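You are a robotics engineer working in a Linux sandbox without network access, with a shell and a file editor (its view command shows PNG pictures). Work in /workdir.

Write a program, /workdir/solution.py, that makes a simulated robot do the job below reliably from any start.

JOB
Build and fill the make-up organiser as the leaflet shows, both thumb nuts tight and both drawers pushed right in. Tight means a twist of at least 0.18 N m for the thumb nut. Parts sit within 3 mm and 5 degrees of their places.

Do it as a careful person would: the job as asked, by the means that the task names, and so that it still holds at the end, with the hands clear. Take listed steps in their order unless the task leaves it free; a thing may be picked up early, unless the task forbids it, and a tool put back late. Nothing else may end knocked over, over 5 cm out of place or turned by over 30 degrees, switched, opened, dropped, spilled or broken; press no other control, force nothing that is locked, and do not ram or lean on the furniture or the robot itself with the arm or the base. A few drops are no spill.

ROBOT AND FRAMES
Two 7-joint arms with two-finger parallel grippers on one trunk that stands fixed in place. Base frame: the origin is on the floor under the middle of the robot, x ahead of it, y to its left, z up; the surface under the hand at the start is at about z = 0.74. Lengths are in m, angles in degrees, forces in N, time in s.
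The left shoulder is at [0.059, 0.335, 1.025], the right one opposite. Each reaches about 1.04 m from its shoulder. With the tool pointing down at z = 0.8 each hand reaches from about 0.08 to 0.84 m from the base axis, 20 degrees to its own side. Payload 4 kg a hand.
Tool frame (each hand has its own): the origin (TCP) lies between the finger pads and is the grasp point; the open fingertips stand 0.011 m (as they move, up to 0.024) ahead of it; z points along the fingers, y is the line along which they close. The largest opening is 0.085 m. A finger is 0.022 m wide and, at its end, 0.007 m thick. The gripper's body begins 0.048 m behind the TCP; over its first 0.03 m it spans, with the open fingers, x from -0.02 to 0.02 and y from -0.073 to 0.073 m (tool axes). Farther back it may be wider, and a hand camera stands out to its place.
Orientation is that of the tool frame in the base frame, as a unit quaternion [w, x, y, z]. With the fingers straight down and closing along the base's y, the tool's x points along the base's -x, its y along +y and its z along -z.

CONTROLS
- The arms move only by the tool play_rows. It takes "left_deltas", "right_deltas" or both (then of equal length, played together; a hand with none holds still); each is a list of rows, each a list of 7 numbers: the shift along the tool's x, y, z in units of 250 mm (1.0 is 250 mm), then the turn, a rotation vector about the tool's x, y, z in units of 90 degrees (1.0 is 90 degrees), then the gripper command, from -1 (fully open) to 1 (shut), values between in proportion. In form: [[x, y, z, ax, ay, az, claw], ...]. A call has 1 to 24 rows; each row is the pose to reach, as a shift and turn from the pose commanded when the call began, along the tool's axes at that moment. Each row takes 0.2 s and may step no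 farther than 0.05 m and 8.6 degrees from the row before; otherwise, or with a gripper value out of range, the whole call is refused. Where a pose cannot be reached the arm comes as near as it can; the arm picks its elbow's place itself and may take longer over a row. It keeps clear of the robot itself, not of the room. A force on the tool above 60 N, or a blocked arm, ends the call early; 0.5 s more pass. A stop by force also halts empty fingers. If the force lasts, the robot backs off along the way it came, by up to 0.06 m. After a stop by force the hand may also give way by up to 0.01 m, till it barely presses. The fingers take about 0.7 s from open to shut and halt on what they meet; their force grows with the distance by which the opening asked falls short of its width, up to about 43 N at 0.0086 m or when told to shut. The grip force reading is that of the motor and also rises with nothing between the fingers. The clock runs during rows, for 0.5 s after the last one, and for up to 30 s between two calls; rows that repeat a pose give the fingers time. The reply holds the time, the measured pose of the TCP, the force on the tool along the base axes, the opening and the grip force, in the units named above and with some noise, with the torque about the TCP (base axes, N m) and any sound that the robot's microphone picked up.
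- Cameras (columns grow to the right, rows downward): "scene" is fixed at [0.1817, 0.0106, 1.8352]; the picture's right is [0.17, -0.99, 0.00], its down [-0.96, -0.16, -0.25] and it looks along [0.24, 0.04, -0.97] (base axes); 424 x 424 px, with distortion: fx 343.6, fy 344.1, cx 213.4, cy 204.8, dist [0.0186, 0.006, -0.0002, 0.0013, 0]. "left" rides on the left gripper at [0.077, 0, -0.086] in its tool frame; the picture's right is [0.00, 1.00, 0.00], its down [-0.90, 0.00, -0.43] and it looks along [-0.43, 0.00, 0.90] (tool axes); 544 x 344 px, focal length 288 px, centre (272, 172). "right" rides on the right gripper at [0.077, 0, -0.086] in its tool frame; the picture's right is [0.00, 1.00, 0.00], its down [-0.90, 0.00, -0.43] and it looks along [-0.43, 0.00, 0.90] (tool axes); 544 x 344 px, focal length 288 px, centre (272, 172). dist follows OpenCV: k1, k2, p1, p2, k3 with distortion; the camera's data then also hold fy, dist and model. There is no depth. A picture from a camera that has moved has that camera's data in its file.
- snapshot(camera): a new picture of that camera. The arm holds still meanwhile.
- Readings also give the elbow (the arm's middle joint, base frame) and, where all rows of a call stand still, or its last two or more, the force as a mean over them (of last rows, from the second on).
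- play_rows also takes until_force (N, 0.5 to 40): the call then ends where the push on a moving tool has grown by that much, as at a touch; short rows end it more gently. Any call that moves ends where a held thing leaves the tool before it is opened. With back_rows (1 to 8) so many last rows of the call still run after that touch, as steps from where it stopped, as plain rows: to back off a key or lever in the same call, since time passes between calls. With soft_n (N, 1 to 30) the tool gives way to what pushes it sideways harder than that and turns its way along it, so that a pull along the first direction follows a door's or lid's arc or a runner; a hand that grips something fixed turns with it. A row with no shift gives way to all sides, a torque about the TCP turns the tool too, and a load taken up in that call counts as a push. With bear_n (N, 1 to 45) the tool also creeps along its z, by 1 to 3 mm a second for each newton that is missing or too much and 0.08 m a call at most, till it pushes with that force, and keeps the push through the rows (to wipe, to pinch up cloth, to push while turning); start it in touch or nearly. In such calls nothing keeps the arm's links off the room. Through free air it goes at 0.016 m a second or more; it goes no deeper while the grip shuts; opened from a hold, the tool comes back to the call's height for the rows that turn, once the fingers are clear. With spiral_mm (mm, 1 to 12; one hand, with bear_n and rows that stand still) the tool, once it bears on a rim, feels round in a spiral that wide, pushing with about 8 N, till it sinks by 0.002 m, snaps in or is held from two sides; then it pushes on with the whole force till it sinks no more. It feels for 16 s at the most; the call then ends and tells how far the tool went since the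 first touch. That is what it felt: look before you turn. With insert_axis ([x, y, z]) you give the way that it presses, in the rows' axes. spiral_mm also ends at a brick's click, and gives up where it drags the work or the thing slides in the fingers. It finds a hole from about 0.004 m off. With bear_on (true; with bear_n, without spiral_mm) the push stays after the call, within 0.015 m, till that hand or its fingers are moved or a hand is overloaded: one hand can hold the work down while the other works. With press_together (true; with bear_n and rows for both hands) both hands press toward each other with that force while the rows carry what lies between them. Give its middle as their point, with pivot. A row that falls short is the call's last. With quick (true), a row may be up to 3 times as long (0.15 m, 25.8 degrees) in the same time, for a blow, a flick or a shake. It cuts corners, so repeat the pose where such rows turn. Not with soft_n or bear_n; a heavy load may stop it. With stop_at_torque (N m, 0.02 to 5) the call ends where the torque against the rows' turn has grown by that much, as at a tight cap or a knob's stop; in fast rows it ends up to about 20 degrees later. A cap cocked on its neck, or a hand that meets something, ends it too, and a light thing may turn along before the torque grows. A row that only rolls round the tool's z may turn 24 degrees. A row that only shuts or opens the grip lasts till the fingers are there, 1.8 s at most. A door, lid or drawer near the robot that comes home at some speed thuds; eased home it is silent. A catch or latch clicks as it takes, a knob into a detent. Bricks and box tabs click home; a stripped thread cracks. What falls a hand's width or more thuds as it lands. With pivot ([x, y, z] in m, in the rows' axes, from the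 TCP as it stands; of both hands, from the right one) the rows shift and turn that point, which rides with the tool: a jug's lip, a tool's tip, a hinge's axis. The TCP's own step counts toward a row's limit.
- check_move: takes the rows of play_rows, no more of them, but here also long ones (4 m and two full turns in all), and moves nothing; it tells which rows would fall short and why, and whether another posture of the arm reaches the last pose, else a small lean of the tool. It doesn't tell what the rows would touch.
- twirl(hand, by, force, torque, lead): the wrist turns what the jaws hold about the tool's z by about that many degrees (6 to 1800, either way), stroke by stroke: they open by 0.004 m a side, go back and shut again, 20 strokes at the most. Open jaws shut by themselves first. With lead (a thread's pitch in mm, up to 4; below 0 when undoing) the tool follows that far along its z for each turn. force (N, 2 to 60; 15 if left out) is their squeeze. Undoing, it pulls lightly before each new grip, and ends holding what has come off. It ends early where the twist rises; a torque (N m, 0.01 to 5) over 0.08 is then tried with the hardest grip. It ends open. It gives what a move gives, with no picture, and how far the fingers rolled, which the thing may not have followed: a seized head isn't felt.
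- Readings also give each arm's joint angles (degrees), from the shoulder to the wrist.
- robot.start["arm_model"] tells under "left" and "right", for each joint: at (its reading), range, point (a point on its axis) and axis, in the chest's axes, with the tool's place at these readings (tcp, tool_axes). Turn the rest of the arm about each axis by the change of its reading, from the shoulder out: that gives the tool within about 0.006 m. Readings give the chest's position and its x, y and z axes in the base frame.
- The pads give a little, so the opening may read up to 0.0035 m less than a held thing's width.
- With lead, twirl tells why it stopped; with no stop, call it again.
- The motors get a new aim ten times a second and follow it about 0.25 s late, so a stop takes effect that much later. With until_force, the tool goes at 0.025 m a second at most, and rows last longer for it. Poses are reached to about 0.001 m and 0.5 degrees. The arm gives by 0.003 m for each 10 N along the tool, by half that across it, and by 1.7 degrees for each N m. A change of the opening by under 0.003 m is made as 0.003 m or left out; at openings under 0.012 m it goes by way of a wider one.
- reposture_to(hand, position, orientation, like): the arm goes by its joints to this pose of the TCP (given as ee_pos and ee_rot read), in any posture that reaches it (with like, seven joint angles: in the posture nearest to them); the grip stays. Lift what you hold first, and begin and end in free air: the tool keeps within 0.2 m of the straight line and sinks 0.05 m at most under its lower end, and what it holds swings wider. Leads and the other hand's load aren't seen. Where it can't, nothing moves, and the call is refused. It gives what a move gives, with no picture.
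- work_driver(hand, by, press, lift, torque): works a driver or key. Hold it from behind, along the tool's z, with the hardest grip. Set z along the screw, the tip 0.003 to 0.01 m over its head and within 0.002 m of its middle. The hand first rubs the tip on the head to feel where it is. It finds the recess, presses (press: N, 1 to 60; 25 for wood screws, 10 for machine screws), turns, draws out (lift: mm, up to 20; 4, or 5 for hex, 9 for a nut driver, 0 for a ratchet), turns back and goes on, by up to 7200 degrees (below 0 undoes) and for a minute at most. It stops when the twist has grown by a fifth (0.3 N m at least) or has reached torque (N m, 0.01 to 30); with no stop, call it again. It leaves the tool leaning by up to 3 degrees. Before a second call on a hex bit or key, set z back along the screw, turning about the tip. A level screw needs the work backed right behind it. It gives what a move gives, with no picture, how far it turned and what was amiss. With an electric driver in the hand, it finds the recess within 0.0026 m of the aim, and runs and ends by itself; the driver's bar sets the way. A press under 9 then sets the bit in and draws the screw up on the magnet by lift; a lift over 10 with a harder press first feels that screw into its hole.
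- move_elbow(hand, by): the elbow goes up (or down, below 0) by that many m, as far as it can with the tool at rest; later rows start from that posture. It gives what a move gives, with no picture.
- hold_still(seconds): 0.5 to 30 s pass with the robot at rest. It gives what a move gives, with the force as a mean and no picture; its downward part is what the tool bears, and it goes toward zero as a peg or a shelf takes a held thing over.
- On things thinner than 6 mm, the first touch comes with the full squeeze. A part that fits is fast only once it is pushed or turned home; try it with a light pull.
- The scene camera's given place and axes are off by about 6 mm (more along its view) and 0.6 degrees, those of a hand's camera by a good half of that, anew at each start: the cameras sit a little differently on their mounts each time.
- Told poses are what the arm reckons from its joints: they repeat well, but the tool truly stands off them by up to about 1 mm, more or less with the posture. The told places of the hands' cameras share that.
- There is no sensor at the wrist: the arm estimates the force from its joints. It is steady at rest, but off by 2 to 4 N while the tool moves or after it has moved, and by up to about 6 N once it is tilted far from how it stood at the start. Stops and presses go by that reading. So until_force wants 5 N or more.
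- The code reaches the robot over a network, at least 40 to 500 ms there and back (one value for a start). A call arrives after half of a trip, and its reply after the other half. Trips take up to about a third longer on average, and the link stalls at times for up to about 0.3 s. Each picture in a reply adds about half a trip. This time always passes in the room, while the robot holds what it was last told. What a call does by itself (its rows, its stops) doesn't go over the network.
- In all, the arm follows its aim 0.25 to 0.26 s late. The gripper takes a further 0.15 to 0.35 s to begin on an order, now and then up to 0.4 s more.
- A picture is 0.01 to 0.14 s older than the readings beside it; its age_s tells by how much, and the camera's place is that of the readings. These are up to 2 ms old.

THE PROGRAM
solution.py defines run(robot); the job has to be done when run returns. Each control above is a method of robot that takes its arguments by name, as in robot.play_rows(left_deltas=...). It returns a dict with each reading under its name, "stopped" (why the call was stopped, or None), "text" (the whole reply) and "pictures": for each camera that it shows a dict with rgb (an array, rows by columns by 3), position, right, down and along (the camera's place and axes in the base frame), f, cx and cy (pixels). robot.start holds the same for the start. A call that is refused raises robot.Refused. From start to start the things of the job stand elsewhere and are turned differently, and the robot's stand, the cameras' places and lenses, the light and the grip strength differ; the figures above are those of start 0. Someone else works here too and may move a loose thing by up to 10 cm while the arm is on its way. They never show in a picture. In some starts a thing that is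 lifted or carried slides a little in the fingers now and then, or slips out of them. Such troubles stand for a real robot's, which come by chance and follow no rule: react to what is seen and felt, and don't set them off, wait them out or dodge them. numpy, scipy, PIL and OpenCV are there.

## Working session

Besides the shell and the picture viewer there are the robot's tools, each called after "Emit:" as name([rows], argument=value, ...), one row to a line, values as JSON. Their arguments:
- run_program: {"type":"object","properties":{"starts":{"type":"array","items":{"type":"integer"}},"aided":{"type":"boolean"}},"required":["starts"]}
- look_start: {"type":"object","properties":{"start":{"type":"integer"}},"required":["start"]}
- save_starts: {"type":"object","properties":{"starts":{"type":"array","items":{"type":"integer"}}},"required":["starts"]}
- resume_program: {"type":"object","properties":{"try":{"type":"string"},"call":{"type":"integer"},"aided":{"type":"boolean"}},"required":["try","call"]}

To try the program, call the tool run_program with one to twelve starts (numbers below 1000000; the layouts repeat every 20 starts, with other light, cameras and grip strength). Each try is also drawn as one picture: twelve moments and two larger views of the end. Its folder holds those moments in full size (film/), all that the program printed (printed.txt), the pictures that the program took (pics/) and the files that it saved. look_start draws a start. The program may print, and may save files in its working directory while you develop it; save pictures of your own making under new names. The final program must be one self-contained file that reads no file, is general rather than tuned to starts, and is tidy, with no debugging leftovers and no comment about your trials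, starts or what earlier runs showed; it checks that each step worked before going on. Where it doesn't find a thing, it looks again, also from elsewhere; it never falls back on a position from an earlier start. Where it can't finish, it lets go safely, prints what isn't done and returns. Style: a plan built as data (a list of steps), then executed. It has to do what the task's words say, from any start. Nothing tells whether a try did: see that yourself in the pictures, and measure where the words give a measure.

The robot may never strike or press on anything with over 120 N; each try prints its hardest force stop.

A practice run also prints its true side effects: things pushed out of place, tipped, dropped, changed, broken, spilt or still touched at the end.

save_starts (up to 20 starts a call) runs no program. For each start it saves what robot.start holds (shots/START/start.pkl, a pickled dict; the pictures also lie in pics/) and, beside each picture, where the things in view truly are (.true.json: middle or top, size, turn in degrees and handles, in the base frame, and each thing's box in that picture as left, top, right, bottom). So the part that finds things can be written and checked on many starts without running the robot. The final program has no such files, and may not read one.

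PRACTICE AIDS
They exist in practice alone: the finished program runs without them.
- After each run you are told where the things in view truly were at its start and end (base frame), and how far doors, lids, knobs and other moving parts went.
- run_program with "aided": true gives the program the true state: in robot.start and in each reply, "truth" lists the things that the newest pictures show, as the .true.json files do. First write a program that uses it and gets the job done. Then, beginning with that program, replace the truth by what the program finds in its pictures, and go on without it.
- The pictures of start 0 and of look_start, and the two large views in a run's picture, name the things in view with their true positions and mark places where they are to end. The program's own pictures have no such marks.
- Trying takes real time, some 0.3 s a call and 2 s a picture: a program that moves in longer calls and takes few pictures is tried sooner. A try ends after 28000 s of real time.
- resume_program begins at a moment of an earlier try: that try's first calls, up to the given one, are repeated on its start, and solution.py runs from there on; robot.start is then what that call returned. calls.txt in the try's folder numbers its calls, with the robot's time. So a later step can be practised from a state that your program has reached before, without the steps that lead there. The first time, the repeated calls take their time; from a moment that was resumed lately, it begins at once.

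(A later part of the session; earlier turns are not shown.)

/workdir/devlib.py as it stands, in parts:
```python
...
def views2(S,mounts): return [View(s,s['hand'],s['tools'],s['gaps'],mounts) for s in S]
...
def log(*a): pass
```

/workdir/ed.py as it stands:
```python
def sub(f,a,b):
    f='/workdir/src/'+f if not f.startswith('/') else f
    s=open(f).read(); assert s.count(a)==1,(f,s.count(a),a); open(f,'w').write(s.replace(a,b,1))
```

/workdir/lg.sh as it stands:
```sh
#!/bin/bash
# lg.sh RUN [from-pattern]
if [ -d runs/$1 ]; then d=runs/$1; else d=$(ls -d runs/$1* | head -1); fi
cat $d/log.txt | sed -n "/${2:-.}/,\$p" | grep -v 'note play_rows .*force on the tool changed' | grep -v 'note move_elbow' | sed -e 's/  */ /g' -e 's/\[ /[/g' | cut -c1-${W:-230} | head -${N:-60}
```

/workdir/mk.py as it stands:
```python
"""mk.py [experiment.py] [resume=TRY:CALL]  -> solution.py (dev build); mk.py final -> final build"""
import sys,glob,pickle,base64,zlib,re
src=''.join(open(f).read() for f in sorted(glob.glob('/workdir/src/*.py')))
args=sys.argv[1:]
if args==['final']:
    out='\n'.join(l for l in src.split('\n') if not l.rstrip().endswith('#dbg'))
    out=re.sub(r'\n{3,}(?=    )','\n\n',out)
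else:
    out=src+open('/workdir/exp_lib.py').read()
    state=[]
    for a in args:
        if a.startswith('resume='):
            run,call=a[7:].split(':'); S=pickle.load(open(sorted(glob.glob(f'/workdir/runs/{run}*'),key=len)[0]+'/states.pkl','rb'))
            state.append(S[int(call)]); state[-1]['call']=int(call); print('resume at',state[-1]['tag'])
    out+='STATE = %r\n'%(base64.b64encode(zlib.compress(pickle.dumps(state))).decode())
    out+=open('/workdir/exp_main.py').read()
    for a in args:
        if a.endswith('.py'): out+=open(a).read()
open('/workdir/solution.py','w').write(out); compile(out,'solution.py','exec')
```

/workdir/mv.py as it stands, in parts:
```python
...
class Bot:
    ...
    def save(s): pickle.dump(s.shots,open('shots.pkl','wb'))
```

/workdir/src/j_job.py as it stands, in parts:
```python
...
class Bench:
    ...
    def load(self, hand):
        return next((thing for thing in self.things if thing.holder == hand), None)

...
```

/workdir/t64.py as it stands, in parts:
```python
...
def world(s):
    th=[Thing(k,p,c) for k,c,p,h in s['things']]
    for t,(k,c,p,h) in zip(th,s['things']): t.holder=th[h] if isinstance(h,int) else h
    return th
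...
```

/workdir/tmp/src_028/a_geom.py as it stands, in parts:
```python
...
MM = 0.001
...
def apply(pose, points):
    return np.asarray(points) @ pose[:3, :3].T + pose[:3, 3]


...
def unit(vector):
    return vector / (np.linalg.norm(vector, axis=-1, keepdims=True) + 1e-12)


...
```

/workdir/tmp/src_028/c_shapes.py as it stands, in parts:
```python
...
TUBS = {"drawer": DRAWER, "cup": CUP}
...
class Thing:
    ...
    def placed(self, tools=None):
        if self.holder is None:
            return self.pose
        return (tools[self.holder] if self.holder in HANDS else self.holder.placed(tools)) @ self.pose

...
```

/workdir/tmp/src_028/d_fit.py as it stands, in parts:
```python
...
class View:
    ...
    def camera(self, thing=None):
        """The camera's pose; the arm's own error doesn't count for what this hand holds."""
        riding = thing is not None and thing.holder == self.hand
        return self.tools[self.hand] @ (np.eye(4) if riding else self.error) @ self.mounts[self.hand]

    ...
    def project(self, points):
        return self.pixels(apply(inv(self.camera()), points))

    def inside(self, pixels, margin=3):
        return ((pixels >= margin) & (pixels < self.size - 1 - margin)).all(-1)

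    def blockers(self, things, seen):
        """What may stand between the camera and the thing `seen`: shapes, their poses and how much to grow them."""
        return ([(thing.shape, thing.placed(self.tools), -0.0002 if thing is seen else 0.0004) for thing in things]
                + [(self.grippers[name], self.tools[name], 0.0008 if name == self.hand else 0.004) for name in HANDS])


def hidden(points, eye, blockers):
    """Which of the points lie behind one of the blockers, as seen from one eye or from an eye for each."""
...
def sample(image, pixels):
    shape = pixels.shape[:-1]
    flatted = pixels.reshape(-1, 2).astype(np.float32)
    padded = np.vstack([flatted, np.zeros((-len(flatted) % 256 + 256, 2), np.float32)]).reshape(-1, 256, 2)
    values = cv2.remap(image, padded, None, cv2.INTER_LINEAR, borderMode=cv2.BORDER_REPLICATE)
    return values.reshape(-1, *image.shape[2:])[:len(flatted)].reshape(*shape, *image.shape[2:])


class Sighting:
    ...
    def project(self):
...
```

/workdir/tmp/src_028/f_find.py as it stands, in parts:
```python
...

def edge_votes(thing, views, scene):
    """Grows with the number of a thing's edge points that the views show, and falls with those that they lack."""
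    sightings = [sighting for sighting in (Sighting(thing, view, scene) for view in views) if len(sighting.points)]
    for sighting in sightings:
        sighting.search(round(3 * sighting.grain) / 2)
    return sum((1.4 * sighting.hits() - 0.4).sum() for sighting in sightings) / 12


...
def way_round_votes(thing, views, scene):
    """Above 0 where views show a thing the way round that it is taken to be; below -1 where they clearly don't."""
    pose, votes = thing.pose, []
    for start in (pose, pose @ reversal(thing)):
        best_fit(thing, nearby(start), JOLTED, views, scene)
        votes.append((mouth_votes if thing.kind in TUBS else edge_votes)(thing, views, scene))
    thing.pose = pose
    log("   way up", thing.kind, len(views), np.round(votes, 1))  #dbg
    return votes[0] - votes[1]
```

```bash
cd /workdir && N=100 W=150 ./lg.sh 030_start16 "DROP cup" | grep -v "checkpoint" | head -34; sed -n 1,150p src/f_find.py
```

```text
527| !! DROP cup [576.66 145.84 902.57 0.1 0.03 -94.9 ]
528| note play_rows right None ['heard: thud, thud']
528| !! trouble dropped on purpose
529| doubt cup purple
543| below 0.31 [-3.71 -0.68 -0.96 0.76 1.12 -1.11]
543| located False 0.0 0.0 [576.45 149.43 902.1 1.6 0.11 -95.92]
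543| located True 0.0 0.0 [576.45 149.43 902.1 1.6 0.11 -95.92]
543| located True 0.0 0.0 [576.45 149.43 902.1 1.6 0.11 -95.92]
543| located True 0.0 0.0 [576.45 149.43 902.1 1.6 0.11 -95.92]
543| located True 0.0 0.0 [576.45 149.43 902.1 1.6 0.11 -95.92]
561| unwind left [-46.6, 12.5, -108.1, 100.2, 32.9, 74.5, 112.7]
583| unwind right [-132.4, -23.2, -151.2, 73.4, -1.3, 62.2, -22.9]
593| below 0.41 [-2.21 2.72 -149.88 2.67 0.86 -0.11]
593| located False 0.05 0.54 [535.95 966.94 740. -0. -0. -79.92]
593| located True 0.13 0.45 [530.06 962.29 853.59 -75.4 77.37 50.85]
593| located True 0.14 0.49 [541.49 1010.28 835.77 -79.63 -85.32 -78.2 ]
593| located True 0.13 0.66 [533.49 995.49 842.46 -91.68 -82.32 -72.47]
593| located True 0.13 0.7 [514.3 965.08 826.88 -112.28 3.55 -17.26]
593| !! missing cup
597| refit cup 0.88 [-1.06 0.15 0.04 0.02 -0.02 0.33]
601| refit cup 0.83 [0.46 0.38 0.3 -0. -0.03 -0.06]
602| grasp right cup err [-0.02 -0.37 -0.2 -0.04 0.06 0.23] gap 0.0364 36 [2.77 0. 106.72 179.32 0. -15.69]
606| no slide 0.75 0.75 [0.03 -0.01 -0.07 -0. -0.02 0.01]
606| measure cup 1 0.75 held [0.05 -0.1 -0.38 0.13 -0.21 0.04] 0.0364
608| note play_rows right None ['heard: thud']
608| !! DROP cup [673.42 -200.96 907.7 -0.55 -0.51 -84.11]
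609| !! trouble dropped on purpose
610| doubt cup purple
622| below 0.31 [-4.05 2.57 1.97 0.55 1.44 1.1 ]
622| located False 0.5 0.95 [555.34 -302.93 758. 61.24 80.54 80.54]
629| below 0.93 [-1.06 0.46 -0.54 0.01 0.05 0.01]
632| way up cup 6 [-0.1 0.1]
632| examined True [649.43 -278.05 758.32 75.86 -57.26 -58.25]
632| refind cup [649.43 -278.05 758.32 75.86 -57.26 -58.25] moved [72.59 -32.07 -149.44 89.36 8.31 6.71]


# ---------------------------------------------------------------- finding parts on the table

# Ranges of hue (degrees), saturation and brightness, all against the table's grey.
COLOURS = {"pine": ((55, 75), (0.11, 0.40), (1.0, 9)), "oak": ((52, 72), (0.14, 0.42), (0.35, 1.7)),
           "cherry": ((41, 57), (0.12, 0.38), (0.7, 9)), "pink": ((5, 43), (0.07, 0.32), (0.5, 9)),
           "green": ((140, 215), (0.04, 0.4), (0.3, 9)), "purple": ((262, 318), (0.06, 0.5), (0.2, 9)),
           "gold": ((60, 95), (0.15, 0.8), (0.3, 9)), "brass": ((67, 95), (0.27, 0.8), (0.3, 9)),
           "red": ((15, 37), (0.30, 2), (0.5, 9)),
           "orange": ((43, 60), (0.28, 0.8), (0.6, 9)), "white": ((-20, 380), (-1, 0.11), (1.3, 9)),
           "black": ((-20, 380), (-1, 0.2), (-1, 0.72))}
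GOLD_END = 0.030
SHADOWY = 0.25


def within(values, limits, softness):
    return np.clip(np.minimum(values - limits[0], limits[1] - values) / softness + 0.5, 0, 1)


def silhouette(view, pose, shape, mask, near=0.02):
    """Clear the mask where a shape stands in the view."""
    for box in shape.boxes:
        local = apply(inv(view.camera()) @ pose, np.stack(np.meshgrid(*box), -1).reshape(-1, 3))
        ahead, behind = local[local[:, 2] > near], local[local[:, 2] <= near]
        cuts = [a + (b - a) * (a[2] - near) / (a[2] - b[2]) for a in ahead for b in behind]
        if len(ahead):
            corners = np.round(view.pixels(np.vstack([ahead] + cuts))).astype(np.int32)
            cv2.fillConvexPoly(mask, cv2.convexHull(corners), 0)


class Evidence:
    """What a view tells about things that aren't known yet: colours and edges where nothing known stands."""

    def __init__(self, view, known):
        self.view = view
        self.open = np.ones(view.rgb.shape[:2], np.uint8)
        for hand in HANDS:
            silhouette(view, view.tools[hand], view.grippers[hand], self.open)
        for thing in known:
            silhouette(view, thing.placed(view.tools), thing.shape, self.open)
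        self.open = cv2.erode(self.open, np.ones((5, 5)), borderValue=0)
        pixels = view.smooth[::4, ::4].reshape(-1, 3) + 1
        level = pixels.mean(1)
        greys = pixels[(np.abs(pixels / level[:, None] - 1).max(1) < 0.2) & (level > 50) & (level < 170)]
        red, green, blue = np.moveaxis(view.smooth / (np.median(greys, 0) if len(greys) else 95.0), 2, 0)
        across, up = red - green, (red + green - 2 * blue) / np.sqrt(3)
        self.hue = np.degrees(np.arctan2(up, across)) % 360
        self.saturation = np.hypot(across, up) / (red + green + blue + 0.1)
        self.brightness = np.maximum(np.maximum(red, green), blue)
        tone = np.sqrt(view.smooth + 15)
        along_x, along_y = (cv2.Sobel(tone, cv2.CV_32F, *order) / 8 for order in ((1, 0), (0, 1)))
        self.tensor = cv2.GaussianBlur(np.dstack([(along_x ** 2).sum(2), (along_x * along_y).sum(2),
                                                  (along_y ** 2).sum(2)]), (0, 0), 1.0)

    def likeness(self, colour):
        hue, saturation, brightness = COLOURS[colour]
        around = 1
        if colour == "black":
            around = np.where(self.open, np.minimum(self.brightness, 1.2), 0.85).astype(np.float32)
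            around = cv2.morphologyEx(around, cv2.MORPH_CLOSE, np.ones((25, 25))) + 0.01
        return (within(self.hue, hue, 6) * within(self.saturation, saturation, 0.04)
                * within(self.brightness / around, brightness, 0.2) * self.open).astype(np.float32)


def paints(thing, count, random):
    """Points on a thing, and the colour of each."""
    points = thing.shape.surface(0.004)
    if thing.kind == "wall" and thing.holder:
        points = points[points[:, 2] > np.where(points[:, 1] < -0.002, DECK_Z - 1, WALL_TOP - 1) * MM]
    if thing.kind == "leaflet":
        points = points[(points[:, 1] == 0) & (points[:, 2] < 0.12)]
    gold = (thing.kind == "lipstick") & (points[:, 2] < GOLD_END)
    gold |= (thing.kind == "drawer") & (points[:, 1] < -DRAWER[1] / 2 * MM - 0.004)
    chance = np.where(gold, 0.25 / max(gold.sum(), 1), 0.75 / (~gold).sum())
    drawn = random.choice(len(points), count, p=chance / chance.sum())
    return points[drawn], np.where(gold[drawn], "gold", thing.colour)


class Template:
    """A thing and its riders at rest on the table: coloured points, edge points and a ring around them.

    Its places are rows of x, y, yaw, the height of its lowest point, and tilts about x and y (m and radians).
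    """

    def __init__(self, thing, riders, rest, random):
        family = [(thing, rest)] + [(rider, rest @ rider.pose) for rider in riders]
        painted = [paints(member, 64 // len(family), random) if member.colour else (np.zeros((0, 3)), [])
                   for member, _ in family]
        self.points = np.vstack([apply(pose, points) for (_, pose), (points, _) in zip(family, painted)])
        self.colours = np.concatenate([colours for _, colours in painted])
        edges = np.vstack([np.c_[apply(pose, member.shape.points), member.shape.tangents @ pose[:3, :3].T]
                           for member, pose in family])
        edges = edges[random.choice(len(edges), 80)]
        self.edges, self.tangents = edges[:, :3], edges[:, 3:]
        corners = np.vstack([apply(pose, member.shape.surface(0.02)) for member, pose in family])
        self.low, self.high = corners.min(0), corners.max(0)
        low, high = self.low - 0.012, self.high + 0.012
        self.reach = np.linalg.norm(high[:2] - low[:2]) / 2
        self.ring = np.array([(*(low + (high - low) * share)[:2], 0) for t in np.arange(6) / 6
                              for share in ((t, 0, 0), (1, t, 0), (1 - t, 1, 0), (0, 1 - t, 0))])

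    def poses(self, places):
        poses = np.tile(np.eye(4), (len(places), 1, 1))
        poses[:, :3, :3] = Rotation.from_euler("zxy", places[:, (2, 4, 5)]).as_matrix()
        lowest = np.minimum(poses[:, 2, :3] * self.low, poses[:, 2, :3] * self.high).sum(1) - self.low[2]
        poses[:, :3, 3] = np.c_[places[:, :2], TABLE + np.abs(places[:, 3]) - lowest]
        return poses

    def rate(self, places, layers, edges):
        """How well the template fits at each place."""
        poses = self.poses(places)
        sums, weights = np.zeros((3, len(places))), np.zeros((3, len(places)))
        for evidence, likeness in layers:
            view, known = evidence.view, evidence.open.astype(np.float32)
            relative = (inv(view.camera()) @ poses)[:, :3].astype(np.float32)
            origins = relative[:, :, 3]
            near = view.inside(view.pixels(origins), -view.focal * self.reach / np.maximum(origins[:, 2:], 0.05))
            if not near.any():
                continue
            relative = relative[near]

            def seen(points):
                local = relative @ np.c_[points, np.ones(len(points))].T.astype(np.float32)
                return view.pixels(local.transpose(0, 2, 1)).astype(np.float32)

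            def read(image, pixels):
                return cv2.remap(image, pixels, None, cv2.INTER_LINEAR)

            inner, ring = seen(self.points), seen(self.ring)
            ring[self.shadowed(-np.einsum("nij,ni->nj", relative[:, :, :3], relative[:, :, 3]))] = -9
            for colour, image in likeness.items():
                sums[0, near] += read(image, inner[:, self.colours == colour]).sum(1) / len(self.points)
            sums[1, near] += np.max([read(image, ring) * (SHADOWY if colour == "black" else 1)
                                     for colour, image in likeness.items()], 0).mean(1)
            weights[0, near] += read(known, inner).mean(1)
            weights[1, near] += read(known, ring).mean(1)
            if edges:
                at = seen(self.edges)
                dx, dy = np.moveaxis(unit(seen(self.edges + 0.001 * self.tangents) - at), 2, 0)
                xx, xy, yy = np.moveaxis(read(evidence.tensor, at), 2, 0)
                across = xx * dy * dy - 2 * xy * dx * dy + yy * dx * dx
                counted = read(known, at)
                sums[2, near] += (np.maximum(2 * across - xx - yy, 0) / (xx + yy + 0.03) * counted).mean(1)
                weights[2, near] += counted.mean(1)
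        colour, spill, edge = sums / (weights + [[0.8], [0.05], [0.4]])
        return (colour - spill) * (0.2 + edge if edges else 1)

    def shadowed(self, eyes):
        """Which of the ring's points the thing itself may hide from each eye."""
```

```bash
cd /workdir && ls runs/030_start16/film; python - <<'EOF'
from PIL import Image
import glob
fs=sorted(glob.glob('/workdir/runs/030_start16/film/*'))
ims=[Image.open(f).convert('RGB') for f in (fs[6],fs[7],fs[8])]
print(ims[0].size)
S=Image.new('RGB',(sum(i.width for i in ims),ims[0].height))
for k,i in enumerate(ims): S.paste(i,(k*i.width,0))
S.save('/workdir/tmp/m.png')
EOF
grep -a "^52[78]" runs/030_start16/calls.log | cut -c1-200; cat t74.py; sed -n 1,60p src/d_fit.py
```

```text
00_0s.png
01_54s.png
02_131s.png
03_229s.png
04_360s.png
05_558s.png
06_899s.png
07_1173s.png
08_1445s.png
09_1874s.png
10_2332s.png
11_2808s.png
(640, 400)
527 1341.5 play_rows right {'right_deltas': 5} p[575.6, 143.5, 1007.6] F[-1.6, -2.7, -0.1] M[0.42, -0.37, 0.04] g0.0503/0.0 q[42, 57, 13, 23, -18, 94, -132]  ['heard: thud']
528 1343.0 play_rows right {'right_deltas': 1} p[575.6, 143.5, 1008.1] F[-1.8, -2.7, -0.1] M[0.42, -0.4, 0.04] g0.0/22.1 q[42, 56, 13, 23, -18, 94, -132]  ['heard: thud, thud']
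from t64 import *
import devlib; devlib.log=lambda *a: None; devlib.md=mmdeg
for run in sys.argv[1:]:
    S=load(run); out=[]
    for s in S:
        th=world(s); m=[t for t in th if t.kind=='mirror']
        if not m or s['call']<76: continue
        t=m[0]; V=views2([s],s['mounts']); v=V[0]; P=t.placed(v.tools); d=v.camera()[:3,3]-apply(P,(0,0,.12)); f=-unit(d)@P[:3,1]
        if t.holder is th[0] and s['call']%3: continue
        if np.linalg.norm(d)<.4 and abs(f)>.3 and v.inside(v.project(apply(P,(0,0,.12))),20) and len(out)<16: out.append('%+.1f:%.1f'%(f,way_round_votes(t,V,th)))
    print(run,' '.join(out),flush=True)


# ---------------------------------------------------------------- fitting parts to pictures

class View:
    """A hand camera's picture, with the poses and openings of both hands when it was taken."""

    def __init__(self, picture, hand, tools, gaps, mounts):
        self.hand, self.tools, self.gaps, self.mounts = hand, tools, gaps, mounts
        self.rgb = np.asarray(picture["rgb"], np.float32)
        self.smooth = cv2.GaussianBlur(self.rgb, (0, 0), 0.7)
        self.focal = picture["f"]
        self.centre = np.array([picture["cx"], picture["cy"]]) - 0.5
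        self.size = np.array(self.rgb.shape[1::-1])
        self.error = np.eye(4)
        self.grippers = {name: gripper_shape(round(gaps[name] / MM), name != hand) for name in HANDS}

    def camera(self, thing=None):
        """The camera's pose; the arm's own error doesn't count for what this hand holds."""
        riding = thing is not None and thing.holder == self.hand
        return self.tools[self.hand] @ (np.eye(4) if riding else self.error) @ self.mounts[self.hand]

    def pixels(self, local):
        return self.focal * local[..., :2] / np.maximum(local[..., 2:], 1e-4) + self.centre

    def project(self, points):
        return self.pixels(apply(inv(self.camera()), points))

    def inside(self, pixels, margin=3):
        return ((pixels >= margin) & (pixels < self.size - 1 - margin)).all(-1)

    def blockers(self, things, seen):
        """What may stand between the camera and the thing `seen`: shapes, their poses and how much to grow them."""
        return ([(thing.shape, thing.placed(self.tools), -0.0002 if thing is seen else 0.0004) for thing in things]
                + [(self.grippers[name], self.tools[name], 0.0008 if name == self.hand else 0.004) for name in HANDS])


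def hidden(points, eye, blockers):
    """Which of the points lie behind one of the blockers, as seen from one eye or from an eye for each."""
    behind = np.zeros(len(points), bool)
    for shape, pose, grow in blockers:
        back = inv(pose)
        start = apply(back, points)
        ray = apply(back, eye) - start
        ray[np.abs(ray) < 1e-9] = 1e-9
        near = ~behind & crosses(start, ray, shape.bounds, grow)
        if near.any():
            behind[near] = crosses(start[near], ray[near], shape.boxes, grow)
    return behind


def crosses(start, ray, boxes, grow):
    """Whether each ray meets any of the boxes between its start and nine tenths of its length."""
    first = (boxes[None, :, :, 0] - grow - start[:, None]) / ray[:, None]
    second = (boxes[None, :, :, 1] + grow - start[:, None]) / ray[:, None]
    enter, leave = np.minimum(first, second).max(2), np.maximum(first, second).min(2)
    return ((leave > np.maximum(enter, 0.008)) & (enter < 0.9)).any(1)


def sample(image, pixels):
```

View /workdir/tmp/m.png

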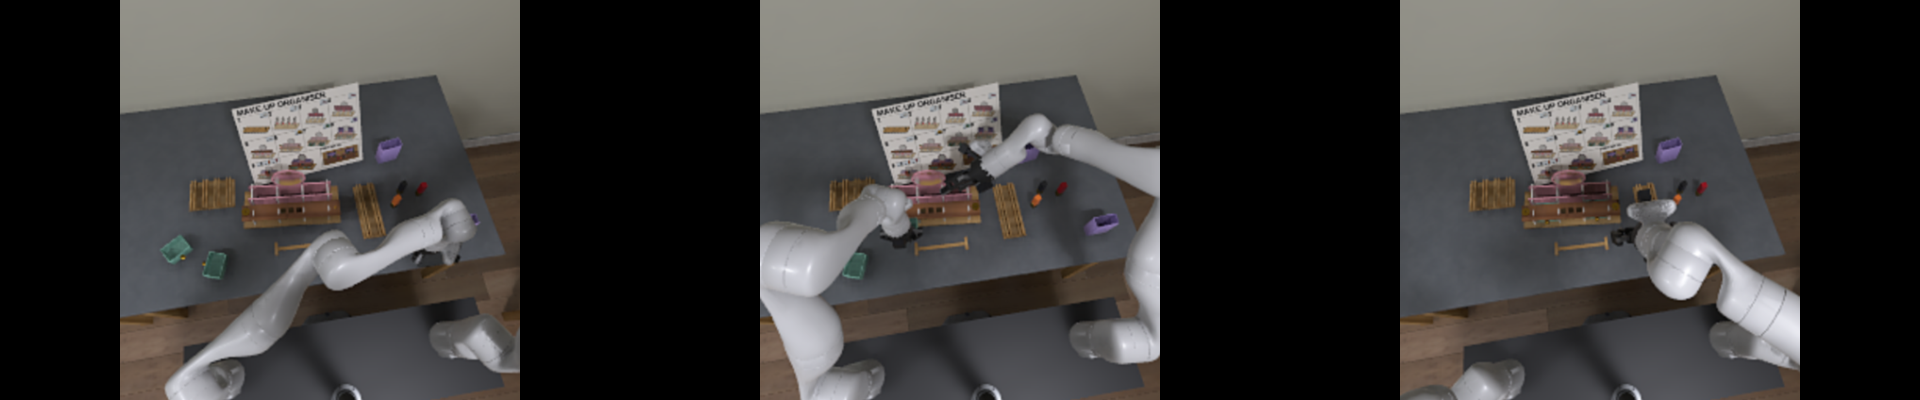

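```bash
cd /workdir && python - <<'EOF'
import pickle
S=pickle.load(open('/workdir/runs/030_start16/shots.pkl','rb'))
print([s['call'] for s in S if 520<s['call']<600])
EOF
cat mv2.py | head -30
```

```text
[523, 536, 539, 543, 546, 549, 553, 556, 561, 568, 573, 576, 579, 583, 589, 592, 597]
"""mv2.py run:call[:kind[:zoom[:pad]]] ... overlays from several runs"""
from devlib import *
ims=[]; C={}
def world(s):
    th=[Thing(k,p,c) for k,c,p,h in s['things']]
    for t,(k,c,p,h) in zip(th,s['things']): t.holder=th[h] if isinstance(h,int) else h
    return th
for a in sys.argv[1:]:
    run,*f=a.split(':'); S=C.setdefault(run,None) or load(run); C[run]=S
    before=f[0].endswith('b'); c=int(f[0].rstrip('b')); i=min(range(len(S)),key=lambda i:abs(S[i]['call']-c)); s=S[i]
    nxt=next((x for x in S[i:] if x['call']>s['call']+1),s); th=world(s if before else nxt); v=views2([s],s['mounts'])[0]
    kind=f[1] if len(f)>1 else ''; z=int(f[2]) if len(f)>2 else 1; pad=int(f[3]) if len(f)>3 else 30
    sel=[t for t in th if t.kind==kind]
    if sel:
        sel=[min(sel,key=lambda t:np.linalg.norm(v.project(apply(t.placed(v.tools),t.shape.middle))-v.centre))]
        px=v.project(apply(sel[0].placed(v.tools),sel[0].shape.surface(.01))); lo=np.maximum(px.min(0)-pad,0).astype(int)*z; hi=np.maximum(px.max(0)+pad,5).astype(int)*z
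    im=draw(v,sel if kind else [t for t in th if len(t.shape.points)],th,z=z,crop=False)[::-1,::-1]
    if sel: im=im[lo[1]:hi[1],lo[0]:hi[0]]
    if im.size: ims.append(im)
sheet_out(ims,W=1400)
```

```bash
cd /workdir && python mv2.py 030_start16:536:raw 030_start16:539:raw 030_start16:543:raw 030_start16:556:raw 030_start16:553:raw 030_start16:583:raw
```

```text
(no output)
```

View /workdir/tmp/m.png

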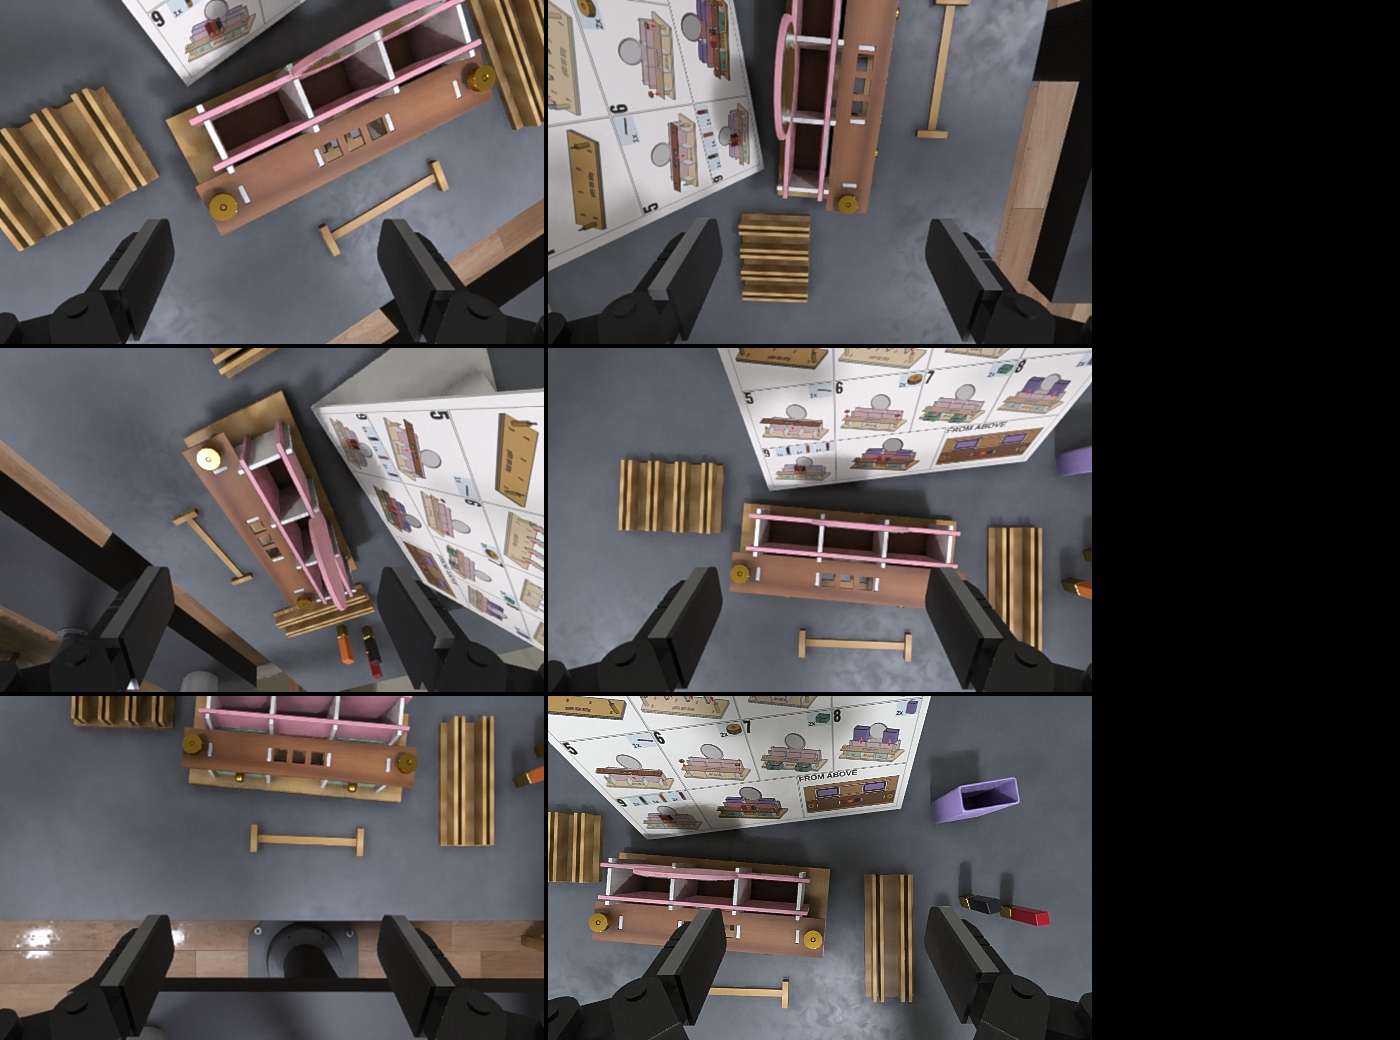

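```bash
cd /workdir && cat > /tmp/e7.py <<'EOF'
from ed import sub
sub('f_find.py','''def edge_votes(thing, views, scene):''','''def glass_votes(mirror, views, scene):
    """Above 0 where views show a grey disc on the mirror panel's front or a pink one on its back; else below 0."""
    votes = 0
    for view in views:
        pose, eye = mirror.placed(view.tools), view.camera()[:3, 3]
        facing = unit(apply(pose, (0, 0, 0.12)) - eye) @ pose[:3, 1]
        disc = apply(pose, [(x * MM, -4 * MM * np.sign(facing), z * MM) for x, z in product(range(-28, 29, 8), range(98, 155, 8))])
        shown = view.inside(view.project(disc)) & ~hidden(disc, eye, view.blockers(scene, mirror))
        if abs(facing) > 0.25 and shown.mean() > 0.3:
            red, green, blue = sample(view.smooth, view.project(disc[shown])).T
            pinkness = np.median((red + blue - 2 * green) / (red + green + blue + 30))
            log("   glass", round(facing, 2), round(pinkness, 3))  #dbg
            votes += facing * np.clip((0.045 - pinkness) / 0.02, -1, 1)
    return votes


def edge_votes(thing, views, scene):''')
sub('f_find.py','''        votes.append((mouth_votes if thing.kind in TUBS else edge_votes)(thing, views, scene))''','''        votes.append({"mirror": glass_votes, "nut": edge_votes}.get(thing.kind, mouth_votes)(thing, views, scene))''')
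EOF
PYTHONPATH=/workdir python /tmp/e7.py; cat > t74.py <<'EOF'
from t64 import *
import devlib; R=[]; devlib.log=lambda *a: R.append(a[1:]); devlib.md=mmdeg
for run in sys.argv[1:]:
    S=load(run); R.clear()
    for s in S:
        th=world(s); m=[t for t in th if t.kind=='mirror']
        if not m or s['call']<76: continue
        t=m[0]; V=views2([s],s['mounts']); glass_votes(t,V,th)
    r=np.array(R); 
    print(run,*['%s n=%d %s'%(n,len(x),np.percentile(x,(0,10,50,90,100)).round(3)) for n,x in (('front',r[r[:,0]>0,1]),('back',r[r[:,0]<0,1])) if len(x)],flush=True)
EOF
OMP_NUM_THREADS=1 python t74.py $(ls runs | grep -E "^026")
```

```text
026_start60 front n=15 [-0.033 -0.03   0.07   0.136  0.139] back n=3 [0.116 0.116 0.117 0.118 0.118]
026_start61 front n=35 [0.001 0.007 0.083 0.136 0.156] back n=7 [0.148 0.148 0.149 0.15  0.15 ]
026_start62 front n=27 [-0.021 -0.007  0.047  0.153  0.154] back n=4 [0.149 0.149 0.149 0.15  0.15 ]
026_start63 front n=42 [-0.016 -0.013  0.02   0.138  0.147] back n=7 [0.141 0.141 0.142 0.144 0.145]
026_start64 front n=15 [0.03  0.036 0.09  0.148 0.15 ] back n=8 [0.132 0.132 0.136 0.138 0.139]
026_start65 front n=41 [0.001 0.01  0.032 0.152 0.179] back n=12 [0.149 0.15  0.151 0.155 0.156]
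026_start66 front n=42 [-0.01  -0.005  0.079  0.141  0.147] back n=8 [0.151 0.151 0.153 0.155 0.156]
026_start67 front n=49 [-0.006  0.016  0.048  0.147  0.158] back n=3 [0.156 0.156 0.156 0.156 0.156]
026_start68 front n=39 [-0.006 -0.004  0.017  0.141  0.15 ] back n=7 [0.136 0.136 0.149 0.149 0.149]
026_start69 front n=17 [0.006 0.024 0.053 0.138 0.143] back n=29 [0.128 0.128 0.132 0.14  0.141]
026_start70 front n=37 [-0.026  0.015  0.049  0.143  0.153] back n=4 [0.157 0.157 0.158 0.158 0.158]
026_start71 front n=12 [0.038 0.044 0.059 0.135 0.141] back n=30 [0.127 0.131 0.133 0.136 0.137]
```

```bash
cd /workdir && cat > /tmp/e8.py <<'EOF'
from ed import sub
sub('f_find.py','votes += facing * np.clip((0.045 - pinkness) / 0.02, -1, 1)','votes += facing * np.clip((0.1 - pinkness) / 0.02, -0.5, 2)')
sub('f_find.py','''    """Above 0 where views show a grey disc on the mirror panel's front or a pink one on its back; else below 0."""''','''    """Above 0 where views show the mirror panel's disc grey in front or pink behind; the glass may mirror pink, too."""''')
sub('f_find.py','''            log("   glass", round(facing, 2), round(pinkness, 3))  #dbg\n''','')
EOF
PYTHONPATH=/workdir python /tmp/e8.py; cat > t78.py <<'EOF'
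from t64 import *
import devlib; devlib.log=lambda *a: None; devlib.md=mmdeg
run,lo,hi=sys.argv[1],int(sys.argv[2]),int(sys.argv[3])
S=load(run); out=[]
for s in S:
    th=world(s); m=[t for t in th if t.kind=='mirror']
    if not m or not lo<=s['call']<=hi: continue
    t=m[0]; V=views2([s],s['mounts']); out.append('%d:%.1f'%(s['call'],way_round_votes(t,V,th)))
print(run,*out)
EOF
OMP_NUM_THREADS=1 python t78.py 030_start5 394 600; for r in 030_start1 030_start7 030_start9 030_start11; do grep -a "DROP mirror\|let go mirror" runs/$r/log.txt | cut -c1-40 | tr '\n' ' '; done; grep -a "way up cup\|other way\|examined\|grasp.*cup" runs/030_start7/log.txt | tail -22 | cut -c1-150
```

```text
030_start5 394:3.2 398:3.5 402:0.0 407:0.0 411:0.0 415:0.0 419:0.0 426:0.0 431:3.9 432:0.0 434:3.9 435:0.0 443:0.0 452:0.0 456:0.0 460:-2.2 463:0.0 467:0.0 473:0.0 477:0.0 481:0.0 486:3.9 487:0.0 489:3.9 490:0.0 498:0.0 507:0.0 511:0.4 515:0.5 519:0.0 522:0.0 526:1.1 530:0.0 534:0.0 537:0.0 541:0.0 545:-1.1 548:0.0 551:1.4 556:0.3 559:0.0 563:-3.0 568:-2.9 572:0.0 576:0.0 580:0.0 586:0.0 591:0.0 596:0.0
215| !! DROP mirror [555.36 -34.85 876.4 270| == checkpoint let go mirror panel c 207| !! DROP mirror [ 424.81 -191.01  88 277| == checkpoint let go mirror panel c 207| !! DROP mirror [ 549.01 -133.78  89 288| == checkpoint let go mirror panel c 268| !! DROP mirror [ 495.82  -73.    89 352| == checkpoint let go mirror panel c 582|    examined True [332.22 223.81 740.95  -0.15  -0.59 -31.16]
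618|    examined True [332.16 223.99 740.9   -0.03  -0.49 -31.18]
677|    grasp right cup err [ 0.39  0.5   0.11  0.02  0.05 -0.82] gap 0.0363 36 [  0.     0.   106.96   0.   180.     0.  ]
711|    way up cup 6 [0 0]
711|    examined True [317.99 -69.09 768.86  65.46  77.64  64.36]
715|    way up cup 1 [0.1 0. ]
719|    way up cup 1 [-0.3  0.3]
720|    grasp right cup err [ 0.55 -0.12  0.77  0.17  0.37  0.59] gap 0.0781 78 [  0.    11.6   15.    69.28  69.28 -69.28]
724|    way up cup 1 [-0.3 -0.2]
729|    way up cup 1 [-0.2  0.2]
729| !! trouble the cup is the other way round
734|    way up cup 1 [ 0.3 -0.3]
738|    way up cup 1 [ 0.8 -0.8]
742|    way up cup 1 [ 0.6 -0.6]
743|    grasp left cup err [ 0.11 -0.37 -0.64  0.07 -0.29  0.47] gap 0.0363 36 [  0.     0.   106.96   0.   180.     0.  ]
750|    way up cup 1 [ 0.6 -0.6]
756|    way up cup 2 [ 0.6 -0.6]
760|    way up cup 2 [ 0.6 -0.6]
765|    way up cup 2 [ 0.6 -0.5]
770|    way up cup 2 [ 0.6 -0.6]
783|    way up cup 1 [ 0.8 -0.8]
792|    grasp right cup err [ 0.19 -0.05  0.62  0.15  0.3  -0.23] gap 0.0363 36 [  0.     0.   106.96   0.   180.     0.  ]
```

```bash
cd /workdir && cat > ends.py <<'EOF'
"""ends.py RUN: contact sheet of the organiser in the last film frames (scene camera), enlarged"""
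import sys,glob,re,json,numpy as np
from PIL import Image,ImageDraw
ds=sorted(glob.glob(f'/workdir/runs/{sys.argv[1]}_*'),key=lambda d:int(re.findall(r'\d+',d)[-1]))
W,H=408,258
S=Image.new('RGB',(W*4,H*((len(ds)+3)//4)))
for i,d in enumerate(ds):
    fs=sorted(glob.glob(d+'/pics/*.png'))[-4:]
    def purple(f):
        a=np.asarray(Image.open(f).convert('RGB')).astype(int); return ((a[...,2]>a[...,1]+25)&(a[...,2]>a[...,0]+10)).sum()
    f=max(fs,key=purple); im=Image.open(f).convert('RGB').resize((W,H),Image.LANCZOS); ImageDraw.Draw(im).text((4,H-14),d.split('/')[-1],fill='yellow'); S.paste(im,(W*(i%4),H*(i//4)))
S.save('/workdir/tmp/m.png')
EOF
python ends.py 030
```

```text
(no output)
```

View /workdir/tmp/m.png

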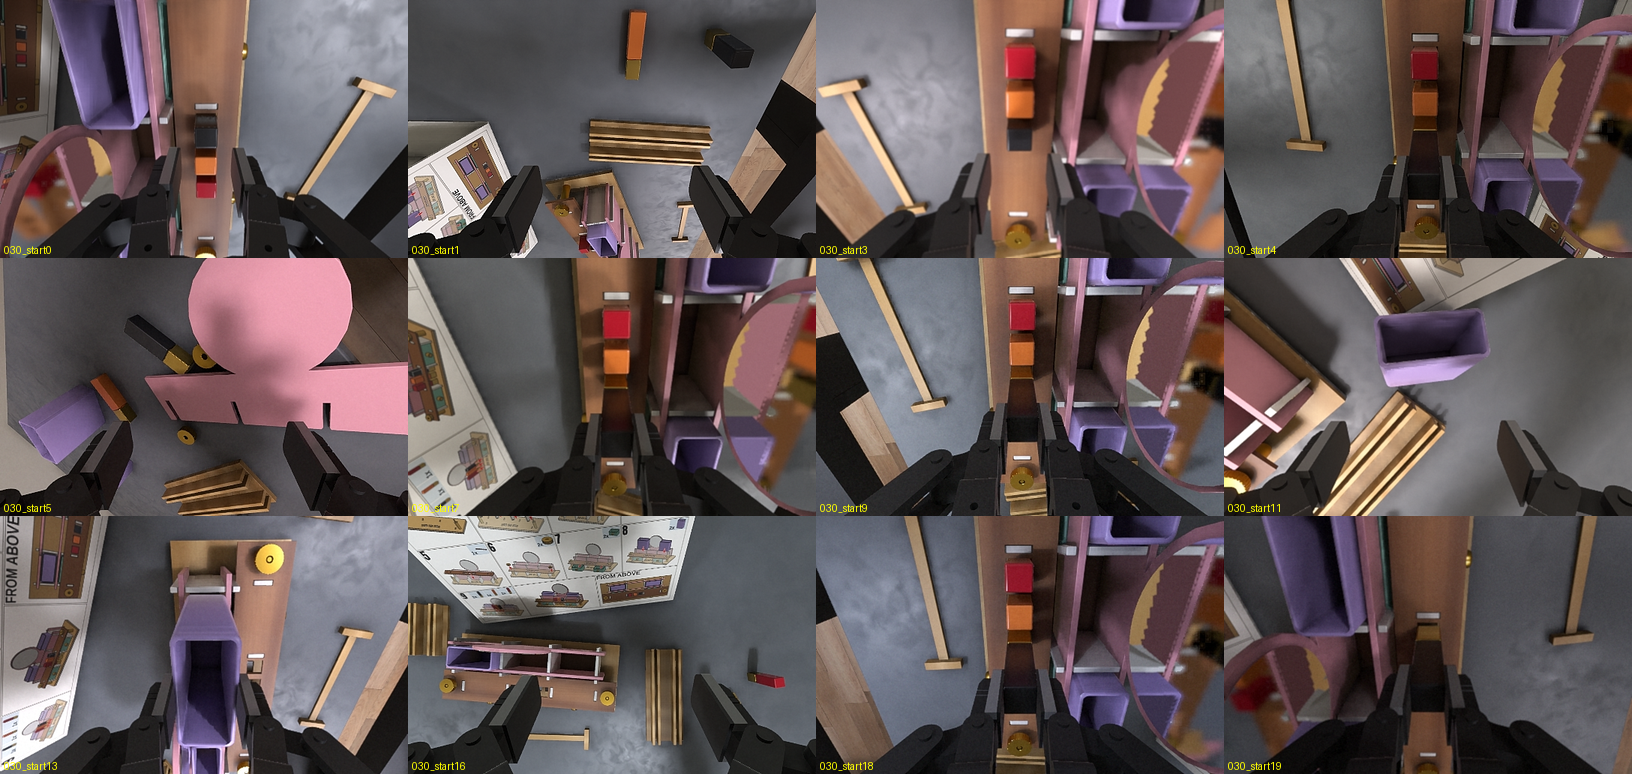

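```bash
cd /workdir && cat > ends.py <<'EOF'
"""ends.py RUN: contact sheet of the organiser in the last film frame, enlarged"""
import sys,glob,re,json,numpy as np,cv2
from PIL import Image,ImageDraw
ds=sorted(sum((glob.glob(f'/workdir/runs/{r}_*') for r in sys.argv[1:]),[]),key=lambda d:[int(x) for x in re.findall(r'\d+',d)])
W,H=390,300
S=Image.new('RGB',(W*4,H*((len(ds)+3)//4)))
for i,d in enumerate(ds):
    im=Image.open(sorted(glob.glob(d+'/film/*'))[-1]).convert('RGB'); a=cv2.GaussianBlur(np.asarray(im),(0,0),1).astype(int)
    m=((a[...,0]>a[...,1]+22)&(a[...,2]>a[...,1]+2)&(a[...,0]>a[...,2])).astype(np.float32)
    y,x=np.unravel_index(cv2.GaussianBlur(m,(0,0),22).argmax(),m.shape)
    im=im.crop((x-65,y-45,x+65,y+55)).resize((W,H),Image.LANCZOS).point(lambda v:int(255*(v/255)**.75)); ImageDraw.Draw(im).text((4,H-14),d.split('/')[-1],fill='yellow'); S.paste(im,(W*(i%4),H*(i//4)))
S.save('/workdir/tmp/m.png')
EOF
python ends.py 030
```

```text
(no output)
```

View /workdir/tmp/m.png

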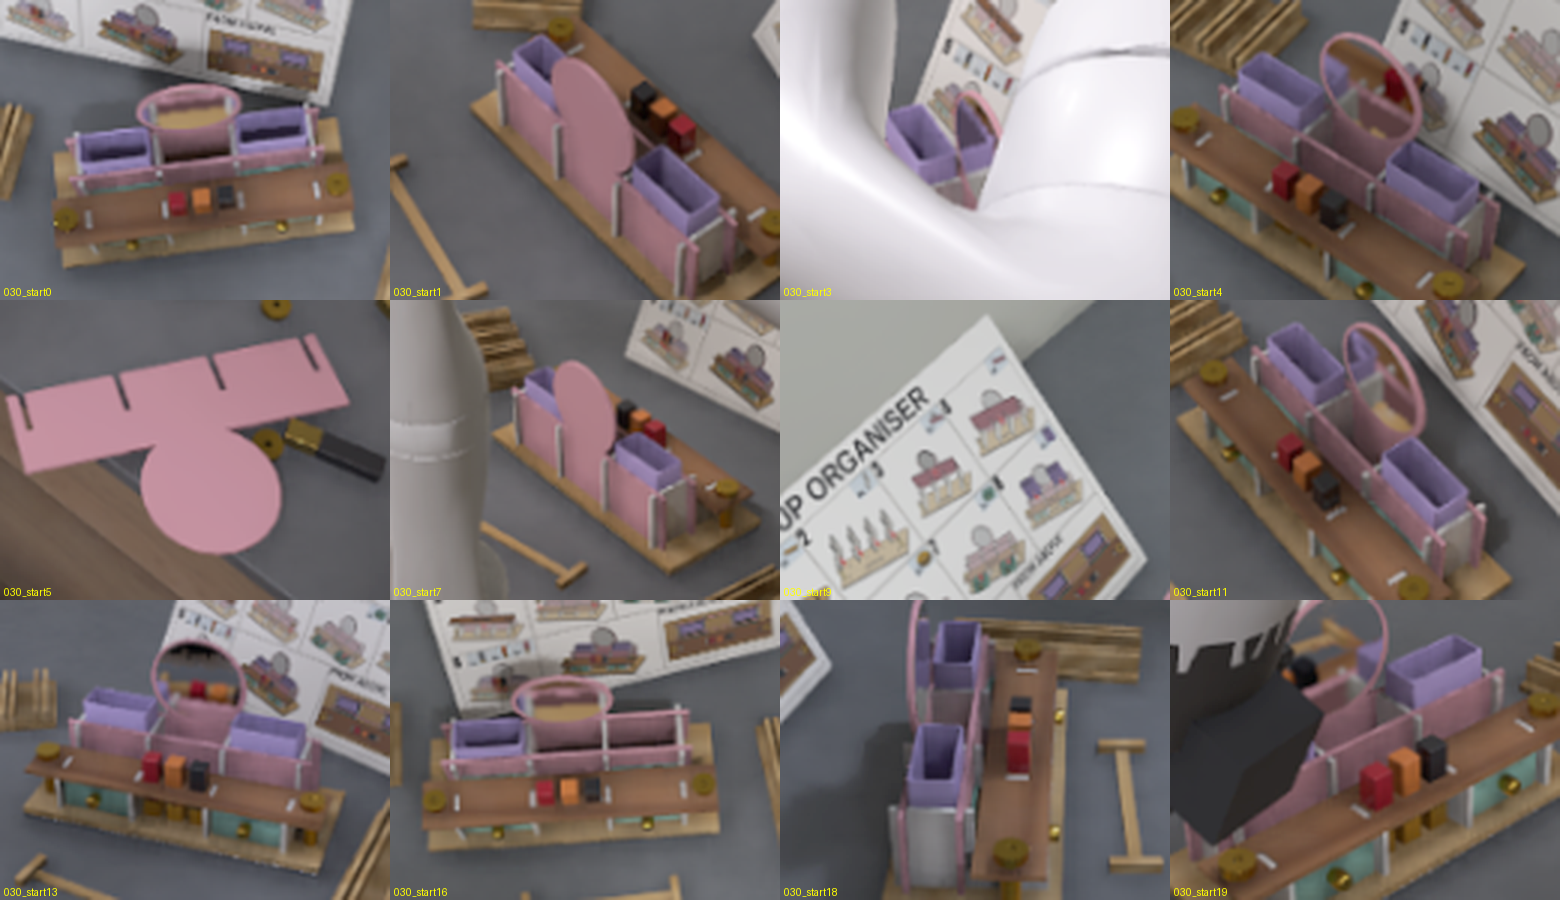

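```bash
cd /workdir && for d in runs/030_*; do grep -aE "   drag |dragged|refind" $d/log.txt | grep -aA2 "   drag " | grep -v '^--' | sed -e 's/  */ /g' -e 's/\[ /[/g' -e 's/^[0-9]*| //' | awk '/^drag /{printf "%s %s pull %s %s | ", $2, $3, $(NF-2), $(NF-1)} /^dragged/{printf "F %s %s %s | ", $(NF-2),$(NF-1),$NF} /^refind/{s=$0; sub(/.*moved /,"",s); print $2, s}' | sed "s/^/$(basename $d) /"; done; grep -a -B8 "can't be brought" runs/030_start11/log.txt | cut -c1-150 | tail -12
```

```text
030_start0 lipstick right pull [26. -15. | F [-2.9, -0.3, 10.1] | lipstick [0.89 0.18 29.26 1.01 -0.18 1.01]
030_start1 cup right pull [-26. -15. | F [4.1, 2.5, 11.5] | cup [-19.58 0.06 18.85 -0.21 -0.13 -0.45]
030_start1 lipstick right pull [26. -15. | F [-2.9, 0.7, 11.6] | lipstick [26.91 -0.07 13.84 -0.13 0.2 0.39]
030_start1 lipstick right pull [15. 26. | F [-1.0, -3.0, 9.9] | lipstick [29.57 0.22 -7.7 -0.29 -0.86 2.5 ]
030_start11 mirror left pull [30. 0. | F [-1.7, -0.3, 5.9] | mirror [3. -0.14 0.05 0.11 -0.07 -179.94]
030_start11 deck right pull [-15. 26. | F [2.2, -4.9, 10.6] | deck [15.24 16.05 -5.27 -0.25 26.38 -176.11]
030_start11 deck left pull [0. 30. | F [-1.2, -6.0, 9.5] | deck [-28.15 -1.44 0.17 -0.04 -0.03 0.24]
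030_start11 drawer left pull [26. 15. | F [-3.3, -2.0, 10.4] | drawer [-5.62 31.15 0.56 17.19 -0.26 1.34]
030_start11 cup right pull [50. -87. | F [-0.4, 2.9, 11.0] | cup [69.37 -66.93 -23.85 0.52 -92.47 -153.46]
030_start11 lipstick left pull [-100. 0. | F [0.9, 1.4, 0.3] | lipstick [-56.77 11.71 -64.55 10.63 -121.18 -123.22]
030_start13 nut left pull [-100. 0. | F [6.1, -0.5, 9.2] | nut [-3.03 2.97 0.46 -1.52 1.41 -0.37]
030_start13 nut right pull [100. 0. | F [-4.5, -0.4, 11.5] | nut [-8.07 12.53 2.76 -18.53 11.52 18.21]
030_start13 nut right pull [100. 0. | F [-5.5, -0.1, 10.8] | nut [3.26 -3.68 -3.24 15.92 -13.97 10.7 ]
030_start13 nut right pull [100. 0. | F [-4.9, 0.2, 10.3] | nut [1.59 11.53 -0.56 0.41 -1.98 45.26]
030_start13 nut right pull [100. 0. | F [-6.1, 3.2, 13.7] | nut [2.91 4.88 3.73 -41.14 11.94 -174.8 ]
030_start13 nut right pull [100. 0. | F [-3.6, 1.8, 8.6] | nut [-44.02 -39.24 19.89 -42.56 5.49 159.09]
030_start13 nut right pull [60. 0. | F [-5.1, 0.5, 9.4] | nut [5.71 -1.44 0.79 6.33 -30.43 -31.84]
030_start13 cup right pull [15. -26. | F [0.6, 2.5, 12.1] | cup [-29.63 1.21 0.37 0. -0.63 -179.62]
030_start3 cup right pull [30. 0. | F [-2.8, -0.8, 11.1] | cup [7.22 1.41 -28.08 1.6 0.8 0.19]
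030_start5 cup right pull [-50. -87. | F [6.6, 2.2, 21.4] | cup [-62.3 -0.66 44.02 0.77 -0.18 0.58]
030_start5 cup right pull [-26. -15. | F [5.8, 1.3, 14.8] | cup [-22.68 -0.82 0.29 -0.87 -0.01 0.21]
030_start5 cup right pull [-15. -26. | F [1.4, 1.5, 14.7] | cup [-18.88 -0.22 15.13 0.23 -0.52 -0.49]
030_start7 drawer left pull [-100. 0. | F [-0.5, 3.0, 9.4] | drawer [86.46 51.73 0.7 0.02 -0.17 179.54]
030_start9 mirror right pull [30. 0. | F [-6.1, -2.8, 10.5] | mirror [28.42 0.1 0.59 -0.2 -0.04 -179.98]
1119|    refit lipstick 0.87 [ 1.52 -2.41  1.67 -0.01 -1.79 -0.01]
1123|    refit lipstick 0.9 [-0.26  0.01  0.24 -0.    0.54  0.  ]
1124|    grasp left lipstick err [ 0.04 -0.18  0.65  0.04  0.06 -0.58] gap 0.0184 18 [  0.    22.7   70.    69.28  69.28 -69.28]
1128|    slide? 0.81 0.9 [-0.13  0.42 -3.32 -0.05  1.7   0.23]
1128|    measure lipstick 1 0.9 held [-0.03  0.1  -2.63 -0.01  0.7   0.26] 0.0184
1131|    measure lipstick 1 0.87 held [-0.03  0.14 -2.63 -0.01  0.39  0.16] 0.0184
1133|    note play_rows left stopped in row 9 (left hand): the force on the tool changed by as much as was asked; the commanded pose now lies on the r
1135|    doubt lipstick orange
1135| !! trouble the lipstick can't be brought to its place in this grip
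```

```bash
cd /workdir && rm -rf tmp/src_031 && cp -r src tmp/src_031 && python mk.py
```

```text
(no output)
```

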